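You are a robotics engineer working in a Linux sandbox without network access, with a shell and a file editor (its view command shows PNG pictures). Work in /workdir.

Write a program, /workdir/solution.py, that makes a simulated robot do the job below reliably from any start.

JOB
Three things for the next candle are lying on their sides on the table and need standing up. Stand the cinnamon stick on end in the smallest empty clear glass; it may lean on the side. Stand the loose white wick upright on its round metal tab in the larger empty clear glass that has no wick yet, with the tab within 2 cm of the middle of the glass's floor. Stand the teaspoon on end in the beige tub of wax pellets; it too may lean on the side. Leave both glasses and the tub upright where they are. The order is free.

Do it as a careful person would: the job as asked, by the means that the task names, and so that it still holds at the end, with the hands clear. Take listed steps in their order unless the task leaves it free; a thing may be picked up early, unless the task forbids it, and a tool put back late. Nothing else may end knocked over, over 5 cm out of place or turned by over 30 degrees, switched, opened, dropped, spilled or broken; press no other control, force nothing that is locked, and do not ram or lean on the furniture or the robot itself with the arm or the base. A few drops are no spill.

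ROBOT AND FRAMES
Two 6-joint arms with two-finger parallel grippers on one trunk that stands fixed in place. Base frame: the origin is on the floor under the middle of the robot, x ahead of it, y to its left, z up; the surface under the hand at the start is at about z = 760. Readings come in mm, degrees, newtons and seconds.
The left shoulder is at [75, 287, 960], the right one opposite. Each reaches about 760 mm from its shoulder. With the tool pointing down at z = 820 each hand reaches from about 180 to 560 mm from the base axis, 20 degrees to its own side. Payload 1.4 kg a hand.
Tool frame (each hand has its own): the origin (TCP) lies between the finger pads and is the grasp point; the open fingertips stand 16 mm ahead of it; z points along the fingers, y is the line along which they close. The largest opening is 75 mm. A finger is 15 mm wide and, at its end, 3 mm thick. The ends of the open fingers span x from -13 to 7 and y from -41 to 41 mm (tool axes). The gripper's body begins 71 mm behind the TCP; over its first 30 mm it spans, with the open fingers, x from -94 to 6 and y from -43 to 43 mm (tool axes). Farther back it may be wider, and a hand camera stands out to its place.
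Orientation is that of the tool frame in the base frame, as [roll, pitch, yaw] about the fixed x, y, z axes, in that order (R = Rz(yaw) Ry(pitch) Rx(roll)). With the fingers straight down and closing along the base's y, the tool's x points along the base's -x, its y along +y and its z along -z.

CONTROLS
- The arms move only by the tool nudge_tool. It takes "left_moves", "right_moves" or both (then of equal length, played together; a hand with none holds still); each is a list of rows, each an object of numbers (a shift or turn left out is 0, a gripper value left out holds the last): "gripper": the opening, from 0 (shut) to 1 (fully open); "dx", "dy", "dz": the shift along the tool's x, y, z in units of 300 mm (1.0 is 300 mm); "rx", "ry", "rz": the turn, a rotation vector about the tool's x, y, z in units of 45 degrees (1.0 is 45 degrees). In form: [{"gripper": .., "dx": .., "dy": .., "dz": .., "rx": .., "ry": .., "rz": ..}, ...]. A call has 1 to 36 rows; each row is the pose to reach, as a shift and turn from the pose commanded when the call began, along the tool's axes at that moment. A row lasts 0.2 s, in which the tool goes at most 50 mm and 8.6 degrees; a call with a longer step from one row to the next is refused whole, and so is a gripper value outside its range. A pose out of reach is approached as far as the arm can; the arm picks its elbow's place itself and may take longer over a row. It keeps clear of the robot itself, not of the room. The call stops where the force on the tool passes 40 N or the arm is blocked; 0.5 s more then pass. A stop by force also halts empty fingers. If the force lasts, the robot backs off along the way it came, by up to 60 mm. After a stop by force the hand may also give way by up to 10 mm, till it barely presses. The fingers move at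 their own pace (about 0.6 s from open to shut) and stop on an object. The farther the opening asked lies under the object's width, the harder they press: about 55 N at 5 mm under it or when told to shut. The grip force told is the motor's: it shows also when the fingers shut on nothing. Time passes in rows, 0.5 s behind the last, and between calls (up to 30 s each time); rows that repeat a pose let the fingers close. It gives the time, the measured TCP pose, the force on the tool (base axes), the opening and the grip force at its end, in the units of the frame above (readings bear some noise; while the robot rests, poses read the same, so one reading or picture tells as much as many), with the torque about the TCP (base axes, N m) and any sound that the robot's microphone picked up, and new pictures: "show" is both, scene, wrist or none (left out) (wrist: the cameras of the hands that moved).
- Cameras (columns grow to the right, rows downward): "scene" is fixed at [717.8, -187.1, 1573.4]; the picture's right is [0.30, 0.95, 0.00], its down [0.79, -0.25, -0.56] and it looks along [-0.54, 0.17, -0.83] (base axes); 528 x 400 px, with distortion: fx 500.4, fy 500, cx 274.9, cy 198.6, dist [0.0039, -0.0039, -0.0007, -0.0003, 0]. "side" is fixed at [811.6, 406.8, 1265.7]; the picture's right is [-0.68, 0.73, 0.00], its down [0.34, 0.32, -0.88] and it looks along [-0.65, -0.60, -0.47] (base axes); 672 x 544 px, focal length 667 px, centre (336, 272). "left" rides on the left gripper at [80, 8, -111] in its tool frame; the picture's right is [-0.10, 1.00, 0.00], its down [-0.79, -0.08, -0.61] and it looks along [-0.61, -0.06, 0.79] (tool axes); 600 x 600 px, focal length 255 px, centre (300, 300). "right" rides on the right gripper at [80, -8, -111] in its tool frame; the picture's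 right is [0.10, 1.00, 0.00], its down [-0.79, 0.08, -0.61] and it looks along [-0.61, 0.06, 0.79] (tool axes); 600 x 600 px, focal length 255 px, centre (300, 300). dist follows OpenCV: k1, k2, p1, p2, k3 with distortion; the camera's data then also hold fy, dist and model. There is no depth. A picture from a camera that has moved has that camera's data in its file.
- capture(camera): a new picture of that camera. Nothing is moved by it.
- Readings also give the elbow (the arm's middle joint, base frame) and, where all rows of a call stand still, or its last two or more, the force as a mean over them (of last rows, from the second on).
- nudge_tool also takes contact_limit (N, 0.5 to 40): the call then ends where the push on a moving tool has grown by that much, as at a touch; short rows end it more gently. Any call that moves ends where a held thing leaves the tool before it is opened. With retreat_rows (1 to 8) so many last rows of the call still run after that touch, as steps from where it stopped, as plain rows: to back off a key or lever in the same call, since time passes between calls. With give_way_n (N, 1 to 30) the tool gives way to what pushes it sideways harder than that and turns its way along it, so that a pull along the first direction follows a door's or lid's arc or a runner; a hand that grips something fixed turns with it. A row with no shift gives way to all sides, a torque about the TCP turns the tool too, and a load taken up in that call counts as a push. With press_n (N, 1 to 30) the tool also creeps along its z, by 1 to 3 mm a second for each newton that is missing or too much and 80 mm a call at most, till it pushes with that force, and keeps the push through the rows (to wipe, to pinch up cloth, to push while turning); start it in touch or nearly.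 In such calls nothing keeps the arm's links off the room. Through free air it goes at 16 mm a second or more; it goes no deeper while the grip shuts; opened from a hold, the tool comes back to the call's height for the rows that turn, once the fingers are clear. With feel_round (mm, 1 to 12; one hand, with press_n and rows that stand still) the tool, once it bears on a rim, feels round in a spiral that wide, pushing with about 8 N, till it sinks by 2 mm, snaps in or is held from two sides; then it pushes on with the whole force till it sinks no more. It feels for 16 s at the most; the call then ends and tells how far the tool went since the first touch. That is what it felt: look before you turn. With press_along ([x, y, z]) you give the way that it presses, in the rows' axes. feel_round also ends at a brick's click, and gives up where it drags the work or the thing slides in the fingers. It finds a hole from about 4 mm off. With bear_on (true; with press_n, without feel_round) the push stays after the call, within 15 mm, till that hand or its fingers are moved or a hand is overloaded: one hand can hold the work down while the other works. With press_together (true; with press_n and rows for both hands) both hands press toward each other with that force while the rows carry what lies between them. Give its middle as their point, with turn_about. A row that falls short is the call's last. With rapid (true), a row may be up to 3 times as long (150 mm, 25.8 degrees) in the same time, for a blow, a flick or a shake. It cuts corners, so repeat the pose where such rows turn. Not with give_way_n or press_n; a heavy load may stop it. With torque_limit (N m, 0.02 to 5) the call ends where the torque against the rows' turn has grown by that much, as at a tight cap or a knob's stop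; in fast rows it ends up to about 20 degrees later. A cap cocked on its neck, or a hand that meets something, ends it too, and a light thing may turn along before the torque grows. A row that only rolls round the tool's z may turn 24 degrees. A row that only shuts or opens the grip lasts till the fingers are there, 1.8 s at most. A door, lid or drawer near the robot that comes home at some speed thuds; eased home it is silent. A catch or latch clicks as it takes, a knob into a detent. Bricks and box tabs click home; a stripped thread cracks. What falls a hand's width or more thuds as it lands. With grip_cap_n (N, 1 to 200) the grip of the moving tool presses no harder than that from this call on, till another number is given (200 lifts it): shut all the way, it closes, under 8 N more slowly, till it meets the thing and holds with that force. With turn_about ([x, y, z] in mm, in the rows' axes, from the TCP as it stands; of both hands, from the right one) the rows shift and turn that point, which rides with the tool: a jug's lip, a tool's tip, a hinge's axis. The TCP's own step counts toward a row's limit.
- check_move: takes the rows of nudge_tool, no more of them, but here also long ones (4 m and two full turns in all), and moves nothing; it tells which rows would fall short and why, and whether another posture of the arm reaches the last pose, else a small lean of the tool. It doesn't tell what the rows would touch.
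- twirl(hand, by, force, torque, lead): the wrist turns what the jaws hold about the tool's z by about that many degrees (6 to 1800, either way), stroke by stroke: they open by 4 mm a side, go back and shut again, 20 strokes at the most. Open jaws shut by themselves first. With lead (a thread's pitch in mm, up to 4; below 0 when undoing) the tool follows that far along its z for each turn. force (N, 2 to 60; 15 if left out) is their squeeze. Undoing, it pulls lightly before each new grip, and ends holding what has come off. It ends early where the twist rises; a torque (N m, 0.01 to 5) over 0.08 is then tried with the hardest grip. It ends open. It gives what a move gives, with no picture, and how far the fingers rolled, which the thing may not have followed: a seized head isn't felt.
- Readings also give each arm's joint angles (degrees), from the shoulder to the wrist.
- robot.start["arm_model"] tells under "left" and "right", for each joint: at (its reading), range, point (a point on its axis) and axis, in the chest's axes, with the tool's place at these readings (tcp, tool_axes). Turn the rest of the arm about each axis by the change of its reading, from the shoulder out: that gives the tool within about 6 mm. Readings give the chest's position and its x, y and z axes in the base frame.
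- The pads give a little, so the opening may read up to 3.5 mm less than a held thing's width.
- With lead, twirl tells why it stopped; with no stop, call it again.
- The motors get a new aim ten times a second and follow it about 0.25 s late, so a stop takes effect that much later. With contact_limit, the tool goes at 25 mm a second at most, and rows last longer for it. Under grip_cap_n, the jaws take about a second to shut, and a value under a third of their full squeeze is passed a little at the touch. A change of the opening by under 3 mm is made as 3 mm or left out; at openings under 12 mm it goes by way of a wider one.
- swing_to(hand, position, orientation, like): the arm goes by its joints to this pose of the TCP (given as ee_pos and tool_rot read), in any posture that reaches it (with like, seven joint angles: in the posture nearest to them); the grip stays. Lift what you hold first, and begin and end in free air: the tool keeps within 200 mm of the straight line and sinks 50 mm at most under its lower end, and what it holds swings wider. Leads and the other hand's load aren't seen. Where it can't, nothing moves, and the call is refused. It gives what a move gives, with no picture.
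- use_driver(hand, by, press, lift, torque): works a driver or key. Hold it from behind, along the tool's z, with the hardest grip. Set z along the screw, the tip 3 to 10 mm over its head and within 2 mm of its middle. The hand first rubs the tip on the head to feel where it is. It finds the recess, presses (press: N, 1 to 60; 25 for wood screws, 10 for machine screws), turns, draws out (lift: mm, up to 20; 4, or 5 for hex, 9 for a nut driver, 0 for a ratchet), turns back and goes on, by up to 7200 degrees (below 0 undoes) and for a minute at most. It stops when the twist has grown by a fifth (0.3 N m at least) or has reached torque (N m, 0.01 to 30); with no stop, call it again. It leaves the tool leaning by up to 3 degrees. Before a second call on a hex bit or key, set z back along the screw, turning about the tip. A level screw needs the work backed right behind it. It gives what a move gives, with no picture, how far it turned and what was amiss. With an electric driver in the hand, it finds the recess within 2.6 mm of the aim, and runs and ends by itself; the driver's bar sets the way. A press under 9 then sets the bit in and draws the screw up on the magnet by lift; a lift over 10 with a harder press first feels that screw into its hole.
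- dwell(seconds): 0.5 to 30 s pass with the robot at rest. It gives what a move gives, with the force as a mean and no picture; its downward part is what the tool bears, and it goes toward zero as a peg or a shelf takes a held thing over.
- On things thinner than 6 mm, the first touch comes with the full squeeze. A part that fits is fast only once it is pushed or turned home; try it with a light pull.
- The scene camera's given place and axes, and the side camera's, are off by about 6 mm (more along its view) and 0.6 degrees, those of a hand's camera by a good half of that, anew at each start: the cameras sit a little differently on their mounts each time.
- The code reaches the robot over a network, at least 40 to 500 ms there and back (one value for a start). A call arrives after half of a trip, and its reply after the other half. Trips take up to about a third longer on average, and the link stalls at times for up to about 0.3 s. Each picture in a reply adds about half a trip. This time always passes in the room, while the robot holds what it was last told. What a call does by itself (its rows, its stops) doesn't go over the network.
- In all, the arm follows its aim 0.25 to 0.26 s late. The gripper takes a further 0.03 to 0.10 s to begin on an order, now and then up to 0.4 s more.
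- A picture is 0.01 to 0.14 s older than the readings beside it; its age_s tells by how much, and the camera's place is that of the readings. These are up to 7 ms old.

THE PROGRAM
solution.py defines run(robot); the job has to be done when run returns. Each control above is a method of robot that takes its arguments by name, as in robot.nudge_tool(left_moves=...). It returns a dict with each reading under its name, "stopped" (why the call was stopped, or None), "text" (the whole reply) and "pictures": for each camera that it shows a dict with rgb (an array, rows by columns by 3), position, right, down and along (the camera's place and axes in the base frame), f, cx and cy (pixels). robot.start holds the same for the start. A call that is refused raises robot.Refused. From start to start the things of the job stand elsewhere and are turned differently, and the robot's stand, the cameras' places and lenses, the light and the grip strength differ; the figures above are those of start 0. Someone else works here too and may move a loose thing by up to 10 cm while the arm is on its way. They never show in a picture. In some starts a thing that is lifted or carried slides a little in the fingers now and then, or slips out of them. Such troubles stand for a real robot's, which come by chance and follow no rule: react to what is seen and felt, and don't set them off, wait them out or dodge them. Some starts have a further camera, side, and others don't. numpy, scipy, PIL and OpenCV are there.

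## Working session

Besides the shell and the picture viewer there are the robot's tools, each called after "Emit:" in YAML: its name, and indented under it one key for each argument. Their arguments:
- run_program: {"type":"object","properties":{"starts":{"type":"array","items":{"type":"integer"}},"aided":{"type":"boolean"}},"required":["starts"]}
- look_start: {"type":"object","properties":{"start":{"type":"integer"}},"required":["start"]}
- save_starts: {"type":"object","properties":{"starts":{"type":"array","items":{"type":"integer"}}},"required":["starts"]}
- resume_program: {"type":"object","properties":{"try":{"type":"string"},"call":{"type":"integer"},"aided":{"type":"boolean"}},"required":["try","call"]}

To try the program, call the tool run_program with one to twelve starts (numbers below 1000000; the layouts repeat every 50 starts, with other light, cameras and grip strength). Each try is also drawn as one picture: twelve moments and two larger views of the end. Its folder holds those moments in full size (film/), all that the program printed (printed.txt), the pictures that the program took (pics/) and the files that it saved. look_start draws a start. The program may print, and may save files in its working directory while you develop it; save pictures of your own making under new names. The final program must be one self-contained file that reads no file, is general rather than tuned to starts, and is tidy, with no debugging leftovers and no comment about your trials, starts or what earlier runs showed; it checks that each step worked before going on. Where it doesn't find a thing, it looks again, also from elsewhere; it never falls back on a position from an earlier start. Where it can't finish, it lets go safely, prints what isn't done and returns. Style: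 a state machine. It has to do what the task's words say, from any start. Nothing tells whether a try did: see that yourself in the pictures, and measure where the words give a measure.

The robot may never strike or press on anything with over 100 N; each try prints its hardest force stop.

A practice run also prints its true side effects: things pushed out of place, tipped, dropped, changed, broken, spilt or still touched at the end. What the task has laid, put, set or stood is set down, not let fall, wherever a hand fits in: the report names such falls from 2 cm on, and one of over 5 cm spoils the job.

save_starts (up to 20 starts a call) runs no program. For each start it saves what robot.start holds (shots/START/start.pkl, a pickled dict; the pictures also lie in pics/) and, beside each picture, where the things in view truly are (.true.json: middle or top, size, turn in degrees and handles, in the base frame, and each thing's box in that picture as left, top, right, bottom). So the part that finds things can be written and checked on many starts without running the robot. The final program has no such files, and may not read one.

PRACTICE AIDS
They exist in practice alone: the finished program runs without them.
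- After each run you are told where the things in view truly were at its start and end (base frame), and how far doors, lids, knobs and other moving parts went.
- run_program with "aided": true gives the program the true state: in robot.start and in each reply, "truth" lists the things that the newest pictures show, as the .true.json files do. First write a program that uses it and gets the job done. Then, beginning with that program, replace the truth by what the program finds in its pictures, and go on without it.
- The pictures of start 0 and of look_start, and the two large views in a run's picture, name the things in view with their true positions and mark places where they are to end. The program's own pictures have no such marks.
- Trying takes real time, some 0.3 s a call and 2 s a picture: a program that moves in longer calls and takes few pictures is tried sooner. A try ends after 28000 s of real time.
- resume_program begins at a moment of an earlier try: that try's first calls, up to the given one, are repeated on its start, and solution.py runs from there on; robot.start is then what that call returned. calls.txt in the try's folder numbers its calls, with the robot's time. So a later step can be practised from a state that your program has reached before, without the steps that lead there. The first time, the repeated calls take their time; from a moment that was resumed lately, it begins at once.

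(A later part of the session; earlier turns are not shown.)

```bash
cd /workdir && ls -la . src dev && wc -l src/*.py && cat solution.py
```

```text
.:
total 52
drwxr-xr-x  9 agent agent 4096 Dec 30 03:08 .
drwxr-xr-x 22 root  root  4096 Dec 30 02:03 ..
drwxr-xr-x  2 agent agent 4096 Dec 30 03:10 data
drwxr-xr-x  3 agent agent 4096 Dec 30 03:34 dev
-rw-r--r--  1 agent agent  586 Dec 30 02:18 mont.py
drwxr-xr-x  2 agent agent 4096 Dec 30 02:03 pics
drwxr-xr-x 20 agent agent 4096 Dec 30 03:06 runs
drwxr-xr-x 62 agent agent 4096 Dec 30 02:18 shots
-rw-r--r--  1 agent agent   63 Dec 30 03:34 solution.py
drwxr-xr-x  2 agent agent 4096 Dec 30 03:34 src
drwxr-xr-x  3 agent agent 4096 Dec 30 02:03 start0
-rw-r--r--  1 agent agent  787 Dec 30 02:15 summ.py

dev:
total 16800
drwxr-xr-x 3 agent agent     4096 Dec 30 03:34 .
drwxr-xr-x 9 agent agent     4096 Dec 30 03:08 ..
drwxr-xr-x 2 agent agent     4096 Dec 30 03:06 __pycache__
-rw-r--r-- 1 agent agent      567 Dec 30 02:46 align.py
-rw-r--r-- 1 agent agent     1211 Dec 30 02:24 ba0.py
-rw-r--r-- 1 agent agent     3911 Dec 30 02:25 ba1.py
-rw-r--r-- 1 agent agent     1176 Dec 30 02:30 devbase.py
-rw-r--r-- 1 agent agent      676 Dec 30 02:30 e2.py
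-rw-r--r-- 1 agent agent     5272 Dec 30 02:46 e3.py
-rw-r--r-- 1 agent agent     6050 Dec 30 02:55 e4.py
-rw-r--r-- 1 agent agent     1121 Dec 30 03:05 e5.py
-rw-r--r-- 1 agent agent     1989 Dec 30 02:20 explore1.py
-rw-r--r-- 1 agent agent     2772 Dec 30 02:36 feas.py
-rw-r--r-- 1 agent agent     2546 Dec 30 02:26 fit1.py
-rw-r--r-- 1 agent agent     4196 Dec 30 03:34 h.py
-rw-r--r-- 1 agent agent      853 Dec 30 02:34 hull.py
-rw-r--r-- 1 agent agent     1446 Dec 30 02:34 hull2.py
-rw-r--r-- 1 agent agent     1788 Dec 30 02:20 kin0.py
-rw-r--r-- 1 agent agent      185 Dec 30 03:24 lib.py
-rw-r--r-- 1 agent agent      621 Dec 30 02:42 load.py
-rw-r--r-- 1 agent agent     1279 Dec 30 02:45 mkref.py
-rwxr-xr-x 1 agent agent       76 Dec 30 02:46 out.sh
-rw-r--r-- 1 agent agent      722 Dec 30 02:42 pm.py
-rw-r--r-- 1 agent agent     1187 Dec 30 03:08 prep.py
-rw-r--r-- 1 agent agent 17034324 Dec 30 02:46 ref.pkl
-rw-r--r-- 1 agent agent      613 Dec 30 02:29 t1.py
-rw-r--r-- 1 agent agent     1159 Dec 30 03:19 t10.py
-rw-r--r-- 1 agent agent      984 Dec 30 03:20 t11.py
-rw-r--r-- 1 agent agent     1525 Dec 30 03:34 t12.py
-rw-r--r-- 1 agent agent      970 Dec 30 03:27 t13.py
-rw-r--r-- 1 agent agent      519 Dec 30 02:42 t2.py
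-rw-r--r-- 1 agent agent      851 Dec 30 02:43 t3.py
-rw-r--r-- 1 agent agent      582 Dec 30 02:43 t4.py
-rw-r--r-- 1 agent agent      661 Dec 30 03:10 t5.py
-rw-r--r-- 1 agent agent     1708 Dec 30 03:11 t6.py
-rw-r--r-- 1 agent agent      884 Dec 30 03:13 t7.py
-rw-r--r-- 1 agent agent     1179 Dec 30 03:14 t8.py
-rw-r--r-- 1 agent agent      638 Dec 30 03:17 t9.py
-rw-r--r-- 1 agent agent      394 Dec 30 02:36 truth.py

src:
total 96
drwxr-xr-x 2 agent agent  4096 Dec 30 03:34 .
drwxr-xr-x 9 agent agent  4096 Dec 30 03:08 ..
-rw-r--r-- 1 agent agent  3006 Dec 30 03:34 10_geometry.py
-rw-r--r-- 1 agent agent  5715 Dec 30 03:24 20_arm.py
-rw-r--r-- 1 agent agent  4989 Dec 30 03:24 30_view.py
-rw-r--r-- 1 agent agent  6329 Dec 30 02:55 40_calib.py
-rw-r--r-- 1 agent agent 12884 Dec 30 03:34 45_things.py
-rw-r--r-- 1 agent agent  3834 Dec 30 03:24 50_motion.py
-rw-r--r-- 1 agent agent  3757 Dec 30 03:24 55_clutter.py
-rw-r--r-- 1 agent agent  4109 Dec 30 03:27 60_room.py
-rw-r--r-- 1 agent agent  9476 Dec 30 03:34 70_plan.py
-rw-r--r-- 1 agent agent 13423 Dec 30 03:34 80_job.py
   91 src/10_geometry.py
  103 src/20_arm.py
  119 src/30_view.py
  113 src/40_calib.py
  221 src/45_things.py
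   80 src/50_motion.py
   61 src/55_clutter.py
   75 src/60_room.py
  177 src/70_plan.py
  273 src/80_job.py
 1313 total
import sys
sys.path.insert(0,"/workdir/dev")
from h import run
```

```bash
cd /workdir && cat src/10_geometry.py src/20_arm.py src/30_view.py
```

```text
from dataclasses import dataclass
from itertools import product

import cv2
import numpy as np
from scipy import ndimage, sparse
from scipy.optimize import least_squares
from scipy.spatial import cKDTree
from scipy.spatial.transform import Rotation

# Lengths are in mm and angles in degrees; poses are 4 x 4 matrices in the base frame.
TABLE_Z = 760.0
UP = np.array([0.0, 0.0, 1.0])


class GiveUp(Exception):
    """The job cannot go on."""


class Interrupted(Exception):
    """A move was stopped, or there is no clear way for it."""


# ---------------------------------------------------------------- geometry

def unit(v):
    return v / np.linalg.norm(v, axis=-1, keepdims=True)


def heading(degrees):
    """The level unit vector that points this far round from the base's x."""
    angle = np.radians(degrees)
    return np.stack([np.cos(angle), np.sin(angle), np.zeros_like(angle)], axis=-1)


def angle_between(a, b):
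    return float(np.degrees(np.arccos(np.clip(unit(a) @ unit(b), -1, 1))))


def turn(axis, degrees):
    """The rotation about the x (0), y (1) or z (2) axis."""
    c, s = np.cos(np.radians(degrees)), np.sin(np.radians(degrees))
    i, j = (axis + 1) % 3, (axis + 2) % 3
    rotation = np.zeros(np.shape(degrees) + (3, 3))
    rotation[..., axis, axis] = 1
    rotation[..., i, i], rotation[..., i, j], rotation[..., j, i], rotation[..., j, j] = c, -s, s, c
    return rotation


def from_rotvec(vector):
    return Rotation.from_rotvec(np.reshape(vector, (-1, 3)), degrees=True).as_matrix().reshape(np.shape(vector) + (3,))


def to_rotvec(rotation):
    return Rotation.from_matrix(rotation.reshape(-1, 3, 3)).as_rotvec(degrees=True).reshape(rotation.shape[:-1])


def make_pose(rotation, position):
    pose = np.zeros(np.broadcast_shapes(np.shape(rotation)[:-2], np.shape(position)[:-1]) + (4, 4))
    pose[..., :3, :3], pose[..., :3, 3], pose[..., 3, 3] = rotation, position, 1
    return pose


def transform(pose, points):
    """Points given in a pose's frame, in the outer frame; for many poses, a set of points for each."""
    origin = pose[..., None, :3, 3] if np.ndim(points) > 1 else pose[..., :3, 3]
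    return np.asarray(points, float) @ np.swapaxes(pose[..., :3, :3], -1, -2) + origin


def shifted(pose, shift):
    return make_pose(pose[..., :3, :3], pose[..., :3, 3] + shift)


def displaced(pose, step):
    """The pose after a step: a shift and a rotation vector, both in base axes."""
    return make_pose(from_rotvec(step[..., 3:]) @ pose[..., :3, :3], pose[..., :3, 3] + step[..., :3])


def turned_round(pose):
    return make_pose(turn(2, 180.0) @ pose[:3, :3], pose[:3, 3])


def step_between(start, end):
    rotation = end[..., :3, :3] @ np.swapaxes(start[..., :3, :3], -1, -2)
    return np.concatenate([end[..., :3, 3] - start[..., :3, 3], to_rotvec(rotation)], axis=-1)



def differs(first, second, distance, angle):
    step = step_between(first, second)
    return np.linalg.norm(step[:3]) > distance or np.linalg.norm(step[3:]) > angle

# ---------------------------------------------------------------- the arms

# Joint angles count from the posture with the upper arm upright and all the rest pointing ahead.
JOINT_AXES = (2, 1, 1, 1, 2, 0)
LINKS = np.array([[20, 0, 0], [0, 0, 264], [245, 0, 60], [74, 0, 0], [0, 0, 0], [166.3, 0, -44]])
LINK_WEIGHTS = np.array([0.0, 13.0, 10.0, 4.5, 4.0, 7.0])
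TOOL_AXES = np.array([[0.0, 0, 1], [0, 1, 0], [-1, 0, 0]])
JOINT_LOW = np.array([-100.0, -88, -62, -88, -88, -118])
JOINT_HIGH = np.array([100.0, 118, 85, 88, 88, 118])
# How far an arm may be off its readings: joint zeros, sag per N m, its mounting, its camera's mounting.
ERROR_SPREAD = np.array([1.0, 1.0, 1.0, 3.0, 2.0, 2.0] + [0.05, 0.1, 0.3, 0.4] + [20.0] * 3 + [1.0, 1.0, 0.1] + [2.5] * 3 + [0.25] * 3)
USUAL_SAG = np.array([0.04, 0.08, 0.35, 0.5])

# Cuts through a finger: the tool's z, the x of its back edge and its thickness; its front edge is at x = 6.
FINGER_CUTS = ((16, -5, 3), (8, -13, 4), (0, -21, 6), (-15, -36, 11), (-30, -52, 18), (-43, -72, 25), (-56, -92, 30),
               (-70, -94, 32))
PINCH_POINT = np.array([-3.0, 0.0, 13.0])


def finger_corners(opening):
    """Points in the tool frame that outline the finger on the side of +y."""
    return np.array([(x, y, z) for z, back, thickness in FINGER_CUTS for x in np.linspace(back, 6, 2 - back // 25)
                     for y in (opening / 2, opening / 2 + thickness)])


class Arm:
    """One arm's kinematics, with the errors of its readings once they are known."""

    def __init__(self, name, start):
        self.name = name
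        self.side = 1 if name == "left" else -1
        self.base = np.array(start["chest position"]) + [60.0, 300.0 * self.side, 0.0]
        self.errors = np.zeros(len(ERROR_SPREAD))
        self.correction = np.zeros(6)
        self.take_readings(start)
        self.mount = np.linalg.inv(self.reading) @ camera_pose(start["pictures"][name])

    def take_readings(self, reply):
        rotation = Rotation.from_euler("xyz", reply[self.name + "_tool_rot"], degrees=True).as_matrix()
        self.reading = make_pose(rotation, reply[self.name + "_ee_pos"])
        self.joints = self.inverse(self.reading)[0]
        self.width = reply[self.name + "_width"]

    def chain(self, joints):
        """The places of the joints and the tool, the joints' axes and the tool's pose, by the nominal model."""
        joints = np.asarray(joints, float)
        rotation, places, axes = np.eye(3), [self.base + 0 * joints[..., :3]], []
        for k, axis in enumerate(JOINT_AXES):
            rotation = rotation @ turn(axis, joints[..., k])
            axes.append(rotation[..., axis])
            places.append(places[-1] + rotation @ LINKS[k])
        return np.stack(places, axis=-2), np.stack(axes, axis=-2), make_pose(rotation @ TOOL_AXES, places[-1])

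    def forward(self, joints):
        return self.chain(joints)[2]

    def inverse(self, pose):
        """The joint angles for a pose, and how many degrees they keep from their limits."""
        x, y, z = np.moveaxis(transform(pose, [LINKS[5, 2], 0, -LINKS[5, 0]]) - self.base, -1, 0)
        yaw = np.degrees(np.arctan2(y, x))
        rest = turn(2, -yaw) @ pose[..., :3, :3] @ TOOL_AXES.T
        pitch = np.degrees(np.arctan2(-rest[..., 2, 0], rest[..., 0, 0]))
        swing = np.degrees(np.arcsin(np.clip(rest[..., 1, 0], -1, 1)))
        rest = turn(2, -swing) @ turn(1, -pitch) @ rest
        roll = np.degrees(np.arctan2(rest[..., 2, 1], rest[..., 1, 1]))
        out = np.hypot(x, y) - LINKS[0, 0] - LINKS[3, 0] * np.cos(np.radians(pitch))
        up = z + LINKS[3, 0] * np.sin(np.radians(pitch))
        upper, fore, span = LINKS[1, 2], np.linalg.norm(LINKS[2]), np.hypot(out, up)
        lift = np.degrees(np.arccos(np.clip((upper**2 + span**2 - fore**2) / (2 * upper * span), -1, 1)))
        bend = np.degrees(np.arccos(np.clip((span**2 - upper**2 - fore**2) / (2 * upper * fore), -1, 1)))
        shoulder = np.degrees(np.arctan2(out, up)) - lift
        elbow = bend - np.degrees(np.arctan2(LINKS[2, 0], LINKS[2, 2]))
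        joints = np.stack([yaw, shoulder, elbow, (pitch - shoulder - elbow + 180) % 360 - 180, swing, roll], axis=-1)
        return joints, np.minimum(joints - JOINT_LOW, JOINT_HIGH - joints).min(axis=-1)

    def modelled(self, joints, errors):
        """Where the tool and its camera are at these joint readings, given these errors."""
        places, axes, _ = self.chain(joints)
        middles = (places[..., :-1, :] + places[..., 1:, :]) / 2
        bent = joints + errors[:6]
        for j, softness in zip(range(1, 5), USUAL_SAG + errors[6:10]):
            lever = LINK_WEIGHTS[j:] @ (middles[..., j:, :] - places[..., j:j + 1, :]) / 1000
            bent[..., j] += softness * (np.cross(lever, -UP) * axes[..., j, :]).sum(axis=-1)
        tilt = from_rotvec(errors[13:16])
        tool = make_pose(tilt, self.base + errors[10:13] - tilt @ self.base) @ self.forward(bent)
        return tool, tool @ displaced(self.mount, errors[16:22])

    def true_pose(self, joints=None):
        """Where the tool truly is: the calibrated model, corrected by the newest picture."""
        return displaced(self.modelled(self.joints if joints is None else joints, self.errors)[0], self.correction)

    def true_mount(self):
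        return displaced(self.mount, self.errors[16:22])

    def solve(self, pose):
        """The joint readings at which the tool is truly at this pose, and their margin from the limits."""
        reading = pose
        for _ in range(3):
            joints = self.inverse(reading)[0]
            reading = displaced(self.forward(joints), step_between(self.true_pose(joints), pose))
        return self.inverse(reading)


# ---------------------------------------------------------------- pictures

def camera_pose(picture):
    axes = np.array([picture["right"], picture["down"], picture["along"]], float).T
    return make_pose(Rotation.from_matrix(axes).as_matrix(), picture["position"])


class Grid:
    """A raster on a level plane; its rows follow the base's x, its columns the base's y."""

    def __init__(self, x_range, y_range, cell=1.0):
        self.cell = cell
        self.origin = np.array([x_range[0], y_range[0]], float)
        self.x, self.y = np.meshgrid(np.arange(*x_range, cell), np.arange(*y_range, cell), indexing="ij")

    def points(self, z):
        return np.stack([self.x, self.y, np.full_like(self.x, z)], axis=-1)

    def place(self, index):
        return self.origin + np.asarray(index) * self.cell

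    def index(self, points):
        return (points[..., :2] - self.origin) / self.cell


WORK_AREA = Grid((170.0, 780.0), (-370.0, 430.0))
BODY_ROW = 400


def blurred(image, sigma):
    return cv2.GaussianBlur(image, (0, 0), sigma)


def paleness(red, blue):
    """High for white, steel and glass, low for wood, whatever the light."""
    return (blue - red) / (blue + red + 40)


def brightness(red, blue):
    return np.log(red + blue / 2 + 30)


GLARE = brightness(250, 215)


class View:
    """A picture of a hand's camera, with the camera's pose."""

    def __init__(self, picture, arm):
        self.rgb = np.ascontiguousarray(picture["rgb"])
        self.focal = picture["f"]
        self.middle = np.array([picture["cx"], picture["cy"]]) - 0.5
        self.arm, self.joints, self.width = arm, arm.joints, arm.width
        self.pose = arm.true_pose() @ arm.true_mount()
        self.cues = {}

    def project(self, points):
        local = (points - self.pose[:3, 3]) @ self.pose[:3, :3]
        return self.focal * local[..., :2] / np.maximum(local[..., 2:], 1.0) + self.middle

    def rays(self, points):
        """The directions to the points in the camera's axes, scaled to a depth of 1."""
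        local = (points - self.pose[:3, 3]) @ self.pose[:3, :3]
        return local / local[..., 2:]

    def sample(self, image, points, outside=np.nan):
        """The values of an image of the picture's size at a 2-D array of points."""
        pixels = np.clip(self.project(points), -10, 2000).astype(np.float32)
        return cv2.remap(image, pixels, None, cv2.INTER_LINEAR, borderValue=outside)

    def cue(self, measure):
        """The picture as one measure of its colours; NaN where the hand's own fingers hide the room."""
        if measure not in self.cues:
            smooth = blurred(self.rgb.astype(np.float32), 0.7)
            image = measure(smooth[..., 0], smooth[..., 2])
            tool = self.pose @ np.linalg.inv(self.arm.true_mount())
            for sign in (-1, 1):
                corners = self.project(transform(tool, finger_corners(self.width) * [1, sign, 1]))
                cv2.fillConvexPoly(image, cv2.convexHull(corners.astype(np.int32)), np.nan)
            image[BODY_ROW:] = np.nan
            self.cues[measure] = image
        return self.cues[measure]

    def nearness(self, points):
        """How much the picture counts at these points: the nearer, the more."""
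        return 300.0**2 / (((points - self.pose[:3, 3])**2).sum(axis=-1) + 150.0**2)

    def table_features(self):
        """Marks in the table's grain: their places on the table, their rays and their descriptors."""
        flat = self.sample(self.rgb.astype(np.float32), WORK_AREA.points(TABLE_Z), 0)
        grey = flat.mean(axis=2)
        detail = np.log(grey + 20)
        detail = blurred(detail, 0.7) - blurred(detail, 8)
        detail /= np.sqrt(blurred(detail**2, 12)) + 0.03
        image = np.clip(128 + 45 * detail, 0, 255).astype(np.uint8)
        wood = blurred((flat[..., 0] - flat[..., 2]) / (grey + 10), 3) > 0.08
        usable = cv2.erode((grey > 0).astype(np.uint8), np.ones((11, 11))) * wood
        sift = cv2.SIFT_create(nfeatures=2000, contrastThreshold=0.02, edgeThreshold=20)
        marks = list({mark.pt: mark for mark in sift.detect(image, usable.astype(np.uint8))}.values())
        if not marks:
            return np.zeros((0, 2)), np.zeros((0, 3)), np.zeros((0, 128), np.float32)
        for mark in marks:
            mark.angle = 0
        marks, descriptors = sift.compute(image, marks)
        places = WORK_AREA.place(np.array([mark.pt[::-1] for mark in marks]) - 0.25)
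        return places, self.rays(np.insert(places, 2, TABLE_Z, axis=1)), descriptors


def on_table(poses, rays):
    """Where rays of cameras at these poses meet the table."""
    directions = (poses[..., :3, :3] @ rays[..., None])[..., 0]
    return poses[..., :3, 3] + directions * ((TABLE_Z - poses[..., 2, 3]) / directions[..., 2])[..., None]


def ray_errors(poses, points, rays):
    local = ((points - poses[..., :3, 3])[..., None, :] @ poses[..., :3, :3])[..., 0, :]
    return local[..., :2] / local[..., 2:] - rays[..., :2]
```

```bash
cd /workdir && cat src/40_calib.py src/45_things.py
```

```text
# ---------------------------------------------------------------- calibration on the table's grain

MODEL_SCATTER = np.array([0.6, 0.6, 0.4, 0.08, 0.08, 0.15])
RAY_SCATTER = 0.003


def match_marks(first, second):
    """Index pairs of the marks that two views share."""
    (places_a, _, looks_a), (places_b, _, looks_b) = first, second
    if min(len(places_a), len(places_b)) < 15:
        return np.zeros((2, 0), int)
    distance = (looks_a**2).sum(1)[:, None] + (looks_b**2).sum(1) - 2 * looks_a @ looks_b.T
    a, b = np.arange(len(places_a)), distance.argmin(1)
    best, mutual = distance[a, b], distance.argmin(0)[b] == a
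    distance[a, b] = np.inf
    good = mutual & (best < 0.75 * distance.min(1)) & (np.linalg.norm(places_a - places_b[b], axis=1) < 90)
    if good.sum() < 15:
        return np.zeros((2, 0), int)
    _, agree = cv2.findHomography(places_a[good], places_b[b[good]], cv2.RANSAC, 1.2)
    pairs = np.array([a[good], b[good]])[:, agree.ravel() > 0]
    return pairs if pairs.shape[1] >= 15 else np.zeros((2, 0), int)


def derivatives(function, size):
    """A function's value at zero and its forward differences, along a last axis."""
    value = function(np.zeros(size))
    return value, np.stack([(function(1e-3 * e) - value) / 1e-3 for e in np.eye(size)], axis=-1)


def model_misfit(view, errors):
    """How badly an arm's errors explain a view's pose, and how far they take the tool from its reading."""
    tool, camera = view.arm.modelled(view.joints, errors)
    drift = tool[:3, 3] - view.arm.forward(view.joints)[:3, 3]
    return np.concatenate([step_between(camera, view.pose) / MODEL_SCATTER, drift / 10])


class TableMap:
    """Marks in the table's grain at known places, by which any later picture finds its true pose."""

    def __init__(self, views, arms):
        marks = [view.table_features() for view in views]
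        shared = [np.zeros(len(places), bool) for places, _, _ in marks]
        ties = []
        for i in range(len(views)):
            for j in range(i):
                a, b = match_marks(marks[i], marks[j])
                shared[i][a] = shared[j][b] = True
                for k in np.unique(np.linspace(0, len(a) - 1, min(len(a), 50)).astype(int)):
                    ties += [(i, j, marks[i][1][a[k]], marks[j][1][b[k]]), (j, i, marks[j][1][b[k]], marks[i][1][a[k]])]
        if len(ties) < 100 * len(views):
            raise GiveUp("the pictures of the table do not fit together")
        self.adjust(views, arms, *(np.array(column) for column in zip(*ties)))
        self.points = np.vstack([on_table(v.pose, m[1][s]) for v, m, s in zip(views, marks, shared)])
        self.looks = np.vstack([m[2][s] for m, s in zip(marks, shared)])
        self.tree = cKDTree(self.points[:, :2])

    @staticmethod
    def adjust(views, arms, source, target, source_rays, target_rays):
        """Fits the views' poses and the arms' errors together, so that shared marks coincide."""
        count, size = 6 * len(views), len(ERROR_SPREAD)
        columns = np.hstack([6 * source[:, None] + np.arange(6), 6 * target[:, None] + np.arange(6)])
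        index = np.repeat(np.arange(2 * len(source)), 12), np.repeat(columns, 2, axis=0).ravel()

        def tie_errors(step):
            moved = [np.array([displaced(view.pose, part) for view in views]) for part in (step[:6], step[6:])]
            return ray_errors(moved[1][target], on_table(moved[0][source], source_rays), target_rays) / RAY_SCATTER

        for tolerance in (1000, 200, 30, 5, 1, 1, 1):
            errors, slopes = derivatives(tie_errors, 12)
            weights = 1 / np.sqrt(1 + (errors**2).sum(1) / tolerance)
            matrix = sparse.csr_matrix(((slopes * weights[:, None, None]).ravel(), index),
                                       shape=(errors.size, count + size * len(arms)))
            normal, gradient = (matrix.T @ matrix).toarray(), matrix.T @ (errors * weights[:, None]).ravel()
            for k, arm in enumerate(arms):
                own = count + k * size + np.arange(size)
                normal[own, own] += ERROR_SPREAD**-2
                gradient[own] += arm.errors / ERROR_SPREAD**2
                for i, view in enumerate(views):
                    if view.arm is arm:
                        misfit, slope = derivatives(lambda e: model_misfit(view, arm.errors + e), size)
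                        block = np.hstack([np.eye(9, 6) / MODEL_SCATTER, slope])
                        both = np.concatenate([6 * i + np.arange(6), own])
                        normal[np.ix_(both, both)] += block.T @ block
                        gradient[both] += block.T @ misfit
            step = -np.linalg.solve(normal, gradient)
            for view, part in zip(views, step[:count].reshape(-1, 6)):
                view.pose = displaced(view.pose, part)
            for arm, part in zip(arms, step[count:].reshape(-1, size)):
                arm.errors = arm.errors + part

    def locate(self, view):
        """Refines a new view's pose on the known marks and tells its arm what the model missed."""
        arm = view.arm
        tool, view.pose = arm.modelled(view.joints, arm.errors)
        places, rays, looks = view.table_features()
        if len(places) >= 12:
            reach, near = self.tree.query(places, k=40, distance_upper_bound=8.0)
            near = np.minimum(near, len(self.points) - 1)
            unlike = np.linalg.norm(self.looks[near] - looks[:, None], axis=2) + np.where(reach < np.inf, 0, 1e3)
            good = unlike.min(1) < 260
            points, rays = self.points[near[np.arange(len(near)), unlike.argmin(1)][good]], rays[good]
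            if good.sum() >= 12:
                def errors(step):
                    return np.concatenate([ray_errors(displaced(view.pose, step), points, rays).ravel() / RAY_SCATTER,
                                           step / (3 * MODEL_SCATTER)])
                fit = least_squares(errors, np.zeros(6), loss="soft_l1")
                fit = least_squares(errors, fit.x, loss="cauchy")
                view.agreeing = (np.linalg.norm(fit.fun[:-6].reshape(-1, 2), axis=1) < 1.5).sum()
                if view.agreeing >= max(12, 0.3 * good.sum()):
                    view.pose = displaced(view.pose, fit.x)
        arm.correction = step_between(tool, view.pose @ np.linalg.inv(arm.true_mount()))


# ---------------------------------------------------------------- finding things

MOVED_AT_MOST = 130.0


class Thing:
    """Something known by its shape: by pairs of probes, where a cue is higher on the thing than beside it.

    Its x axis runs toward the end that it is to stand on. A probe is a point (x, y, z) of its frame and
    a step aside from there, across the line of sight, which leads to the outline of a round part.
    """

    def __init__(self, name, cue, contrast, convincing, probes, rest):
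        self.name, self.cue, self.contrast, self.convincing, self.rest = name, cue, contrast, convincing, rest
        self.probes = np.array(probes, float).swapaxes(0, 1).reshape(-1, 4)
        self.pose = None

    def resting(self, x, y, yaw):
        """Its pose as it lies or stands on the table."""
        return make_pose(turn(2, yaw), np.stack([x, y, np.full_like(x, TABLE_Z)], axis=-1)) @ self.rest

    def likeness(self, poses, views):
        """For each pose, how well the pictures show the thing there, from -1 to 1."""
        total, weight = 0.0, 0.1
        for view in views:
            aside = np.cross(view.pose[:3, 3] - poses[:, :3, 3], poses[:, :3, 0])
            distance = np.linalg.norm(aside, axis=1, keepdims=True)
            aside *= np.copysign(1, (aside * poses[:, :3, 1]).sum(axis=1, keepdims=True))
            slope = self.probes[:, 3] / np.sqrt(np.maximum(distance**2 - self.probes[:, 3]**2, 1))
            points = transform(poses, self.probes[:, :3]) + slope[..., None] * aside[:, None]
            on, beside = np.split(view.sample(view.cue(self.cue), points), 2, axis=1)
            votes = np.tanh((on - beside) / self.contrast)
            nearness = view.nearness(poses[:, :3, 3])
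            total += nearness * np.nan_to_num(votes).mean(axis=1)
            weight += nearness * np.sqrt(np.isfinite(votes).mean(axis=1))
        return total / weight

    def refine(self, pose, views, spread):
        """The likeness of the pose that fits the pictures best within about this spread, and that pose."""
        generator, spread = np.random.default_rng(0), np.array(spread, float)
        for _ in range(8):
            steps = generator.normal(size=(90, 6)) * spread
            steps[0] = 0
            best = steps[np.argsort(-self.likeness(displaced(pose, steps), views))[:6]]
            pose, spread = displaced(pose, best[:3].mean(axis=0)), np.maximum(best.std(axis=0), 0.65 * spread)
        return float(self.likeness(pose[None], views)[0]), pose

    def ranked(self, poses, views, spread):
        return sorted((self.refine(pose, views, spread) for pose in poses), key=lambda found: -found[0])

    def best_of(self, poses, views):
        """The likeness and the refined pose of the best of many free poses."""
        likeness = np.concatenate([self.likeness(part, views) for part in np.array_split(poses, 1 + len(poses) // 2000)])
        return self.ranked(poses[np.argsort(-likeness)[:6]], views, [1.5, 1.5, 1.5, 1, 1, 1])[0]

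    def sweep(self, views, area, z, yaws):
        """Rough resting poses within an area, from the pictures' mean as laid on the level z."""
        cue, weight, points = 0.0, 0.1, area.points(z)
        for view in views:
            flat = view.sample(view.cue(self.cue), points)
            nearness = (view.nearness(points) * np.isfinite(flat)).astype(np.float32)
            flat = np.nan_to_num(flat) * nearness
            cue += flat - nearness * blurred(flat, 15) / (blurred(nearness, 15) + 1e-4)
            weight += nearness
        padded = np.pad(blurred(cue / weight / self.contrast, 0.8), 90)
        phases = [[np.ascontiguousarray(padded[i::2, j::2]) for j in (0, 1)] for i in (0, 1)]
        rows, columns = area.x[::2, ::2].shape
        scores = np.zeros((len(yaws), rows, columns), np.float32)
        for score, yaw in zip(scores, yaws):
            probes = transform(self.resting(90.0, 90.0, yaw), self.probes[:, :3] + self.probes[:, 3:] * [0, 1, 0])
            pairs = np.stack(np.split(probes, 2), axis=1)
            for pair in pairs[np.abs(pairs[:, 0, 2] - z) < 7, :, :2].round().astype(int):
                on, beside = (phases[i % 2][j % 2][i // 2:i // 2 + rows, j // 2:j // 2 + columns] for i, j in pair)
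                score += np.clip(on - beside, -1, 1)
        poses, best = [], scores.max(axis=0)
        for _ in range(4):
            i, j = np.unravel_index(best.argmax(), best.shape)
            cv2.circle(best, (int(j), int(i)), 12, -np.inf, -1)
            poses.append(self.resting(*area.place((2 * i, 2 * j)), yaws[scores[:, i, j].argmax()]))
        return poses

    def surroundings(self):
        """The area within which someone may have moved it."""
        return Grid(*((middle - MOVED_AT_MOST, middle + MOVED_AT_MOST) for middle in self.pose[:2, 3]))

    def accept(self, likeness, pose):
        """Takes over a pose that was found, if the pictures show the thing there well enough."""
        if likeness > self.convincing:
            self.pose = pose
        return likeness > self.convincing


class Vessel(Thing):
    """A round, open container, told by its rim, its foot and its two sides."""

    def __init__(self, name, contrast, rim_radius, foot_radius, height, floor, filling=0):
        self.radius, self.top, self.floor, self.filling = rim_radius, TABLE_Z + height, TABLE_Z + floor, filling
        probes = []
        for y, z, _ in heading(np.arange(0, 360, 12.0)):
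            for level, radius, step in (height, rim_radius - 1.2, 3.7), (height, rim_radius - 1.2, -4.3), (2, foot_radius - 2, 5):
                probes.append([(-level, r * y, r * z, 0) for r in (radius, radius + step)])
        for level, radius in zip(np.linspace(6, height - 10, 12), np.linspace(foot_radius, rim_radius, 12)):
            probes += [[(-level, 0, 0, sign * r) for r in (radius - 2, radius + 3)] for sign in (-1, 1)]
        super().__init__(name, paleness, contrast, 0.2, probes, make_pose(turn(1, 90), [0, 0, 0]))

    def find(self, views, area):
        """Its likeliest poses within an area, the best first, each after its likeness."""
        known = [] if self.pose is None else [self.pose]
        return self.ranked(known + self.sweep(views, area, self.top, [0]), views, [2, 2, 0, 0, 0, 0])

    def cylinders(self):
        return [(*self.pose[:2, 3], self.radius, self.top)]

    def gaps(self, points):
        aside = np.linalg.norm(points[..., :2] - self.pose[:2, 3], axis=-1) - self.radius
        return np.hypot(np.maximum(aside, 0), np.maximum(points[..., 2] - self.top, 0))


class Rod(Thing):
    """A long thing that is to be stood on end in a vessel."""

    def __init__(self, name, cue, contrast, probes, rest, length, radii, width, pinch, vessel, leans=True, reversible=False):
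        super().__init__(name, cue, contrast, 0.45, probes, rest)
        self.length, self.width, self.vessel, self.leans, self.reversible = length, width, vessel, leans, reversible
        self.emerging = Thing(name, cue, contrast, self.convincing,
                              [pair for pair in probes if pair[0][0] <= length / 2 - vessel.filling], rest)
        self.pinch = pinch - length / 2
        self.spine = np.linspace(-0.5, 0.5, 9)[:, None] * [length - 6, 0, 0]
        self.radii = np.interp(np.arange(9), np.linspace(0, 8, len(radii)), radii)
        self.stands, self.attempts = False, 0

    def lies(self):
        return abs(self.pose[2, 0]) < 0.3

    def is_in_place(self):
        """Whether its pose is as the job asks: on end in its vessel and, unless it may lean, upright in the middle."""
        foot = transform(self.pose, [self.length / 2, 0, 0])
        tilt, offset = angle_between(self.pose[:3, 0], -UP), np.linalg.norm(foot[:2] - self.vessel.pose[:2, 3])
        if self.leans:
            return tilt < 45 and offset < self.vessel.radius and foot[2] < self.vessel.top - 30
        return tilt < 8 and offset < 16 and foot[2] < self.vessel.floor + 10

    def equivalents(self):
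        """The poses that differ from its own only by a symmetry, and so offer other grips."""
        if not self.lies():
            return [self.pose @ make_pose(turn(0, roll), [0, 0, 0]) for roll in np.arange(0.0, 360, 20)]
        return [self.pose, turned_round(self.pose)][:1 + self.reversible]

    def accept(self, likeness, pose):
        if self.reversible and self.pose is not None and abs(pose[2, 0]) < 0.3 and pose[:3, 0] @ self.pose[:3, 0] < 0:
            pose = turned_round(pose)
        return super().accept(likeness, pose)

    def upright(self, bearing):
        """Its pose as it stands in the middle of its vessel, turned toward a bearing."""
        middle = np.append(self.vessel.pose[:2, 3], self.vessel.floor + self.length / 2)
        return make_pose(turn(2, bearing) @ turn(1, 90) @ turn(0, 180), middle)

    def find(self, views, area):
        """Its likeliest lying poses within an area, the best first, each after its likeness."""
        poses = self.sweep(views, area, TABLE_Z + self.rest[2, 3] + 1, np.arange(0, 360, 3.0))
        return self.ranked(poses + [turned_round(pose) for pose in poses], views, [2, 2, 0, 0, 0, 1.5])

    def find_in_hand(self, views, tool, hold):
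        """Its likeness and pose between the fingers, where it may have slid and turned since it was as hold says."""
        steps = np.random.default_rng(0).normal(size=(4000, 6)) * [5, 1, 5, 0.7, 10, 0.7] * np.linspace(0, 1.5, 4000)[:, None]
        pinch = make_pose(np.eye(3), PINCH_POINT)
        return self.best_of(tool @ pinch @ displaced(np.eye(4), steps) @ np.linalg.inv(pinch) @ hold, views)

    def find_in(self, vessel, views):
        """Its likeness and pose with its foot on a vessel's floor, upright or leaning."""
        generator, count = np.random.default_rng(0), 24000
        reach = vessel.radius - self.radii[-1]
        feet = heading(generator.uniform(0, 360, count)) * reach * generator.uniform(size=(count, 1))**0.7
        at_rim = heading(generator.uniform(0, 360, count)) * (vessel.radius - 2 - self.radii[2])
        axes = unit((at_rim - feet) * generator.choice([0, 0.3, 0.6, 1, 1, 1], (count, 1)) + (vessel.top - vessel.floor) * UP)
        across = unit(np.cross(axes, heading(generator.uniform(0, 360, count))))
        middles = np.append(vessel.pose[:2, 3], vessel.floor) + feet + axes * self.length / 2
        return self.emerging.best_of(make_pose(np.stack([-axes, across, np.cross(across, axes)], axis=-1), middles), views)

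    def balls(self, pose):
        return np.column_stack([transform(pose, self.spine), self.radii])

    def cylinders(self):
        return [(x, y, radius, z + 8) for x, y, z, radius in self.balls(self.pose)]

    def gaps(self, points):
        balls = self.balls(self.pose)
        return (np.linalg.norm(points[..., None, :] - balls[:, :3], axis=-1) - balls[:, 3]).min(axis=-1)


def make_wick():
    """A white string with a round metal tab at its foot; it has to stand freely in the larger glass."""
    probes = [((x, 0, 0, 0), (x, 0, 0, side)) for x in np.linspace(-58, 50, 16) for side in (-3.5, 3.5)]
    probes += [((-58.5 + step, 0, 0, 0), (-61.5 - step, 0, 0, 0)) for step in (0, 0.5, 1.5, 3, 6)]
    probes += [((58 - step, 0, 0, 0), (66 + step, 0, 0, 0)) for step in (0, 2, 5)]
    probes += [((60, 0, 0, side), (60, 0, 0, 2 * side + np.sign(side))) for side in (-5.5, -4, 4, 5.5)]
    return Rod("wick", paleness, 0.06, probes, make_pose(turn(1, -3.3), [0, 0, 5.0]), length=120, radii=(2, 2, 2, 7), width=3,
               pinch=12, vessel=Vessel("larger glass", 0.03, 39, 36.5, 82, 7), leans=False)


def make_stick():
    """Two light rolls of bark with a dark groove between them."""
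    probes = []
    for sign in (-1, 1):
        for x in np.linspace(-38, 38, 9):
            probes += [((x, 5 * sign, 3, 0), (x, 0, 3, 0)), ((x, 5 * sign, 1, 2 * sign), (x, 5 * sign, 1, 6.5 * sign))]
        probes += [((40 * sign, y, 2, 0), (45 * sign, y, 2, 0)) for y in (-6, -4, 4, 6)]
    return Rod("cinnamon stick", brightness, 0.25, probes, make_pose(np.eye(3), [0, 0, 5.0]), length=84, radii=(10, 10), width=19,
               pinch=10, vessel=Vessel("small glass", 0.03, 27, 22.5, 62, 7), reversible=True)


def make_spoon():
    """A steel handle, arched toward an oval bowl that is to stand in the pellets."""
    probes = [((x, 0, z, 0), (x, 0, z, side)) for side in (-7.5, 7.5)
              for x, z in zip(np.linspace(-65, 15, 10), (-5, -4, -3, -2, 0, 2, 3, 4, 5, 4))]
    probes += [((47 + 20 * x, 11.5 * y, 2, 0), (47 + 27 * x, 18 * y, 2, 0)) for x, y, _ in heading(np.linspace(-150, 150, 15))]
    probes += [((-68 + step, 0, -5, 0), (-72 - step, 0, -5, 0)) for step in (0, 1, 3)]
    return Rod("teaspoon", paleness, 0.12, probes, make_pose(np.eye(3), [0, 0, 7.0]), length=140, radii=(6, 6, 6, 15, 10), width=9,
               pinch=20, vessel=Vessel("tub", 0.06, 57, 50, 88, 4, filling=58))
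```

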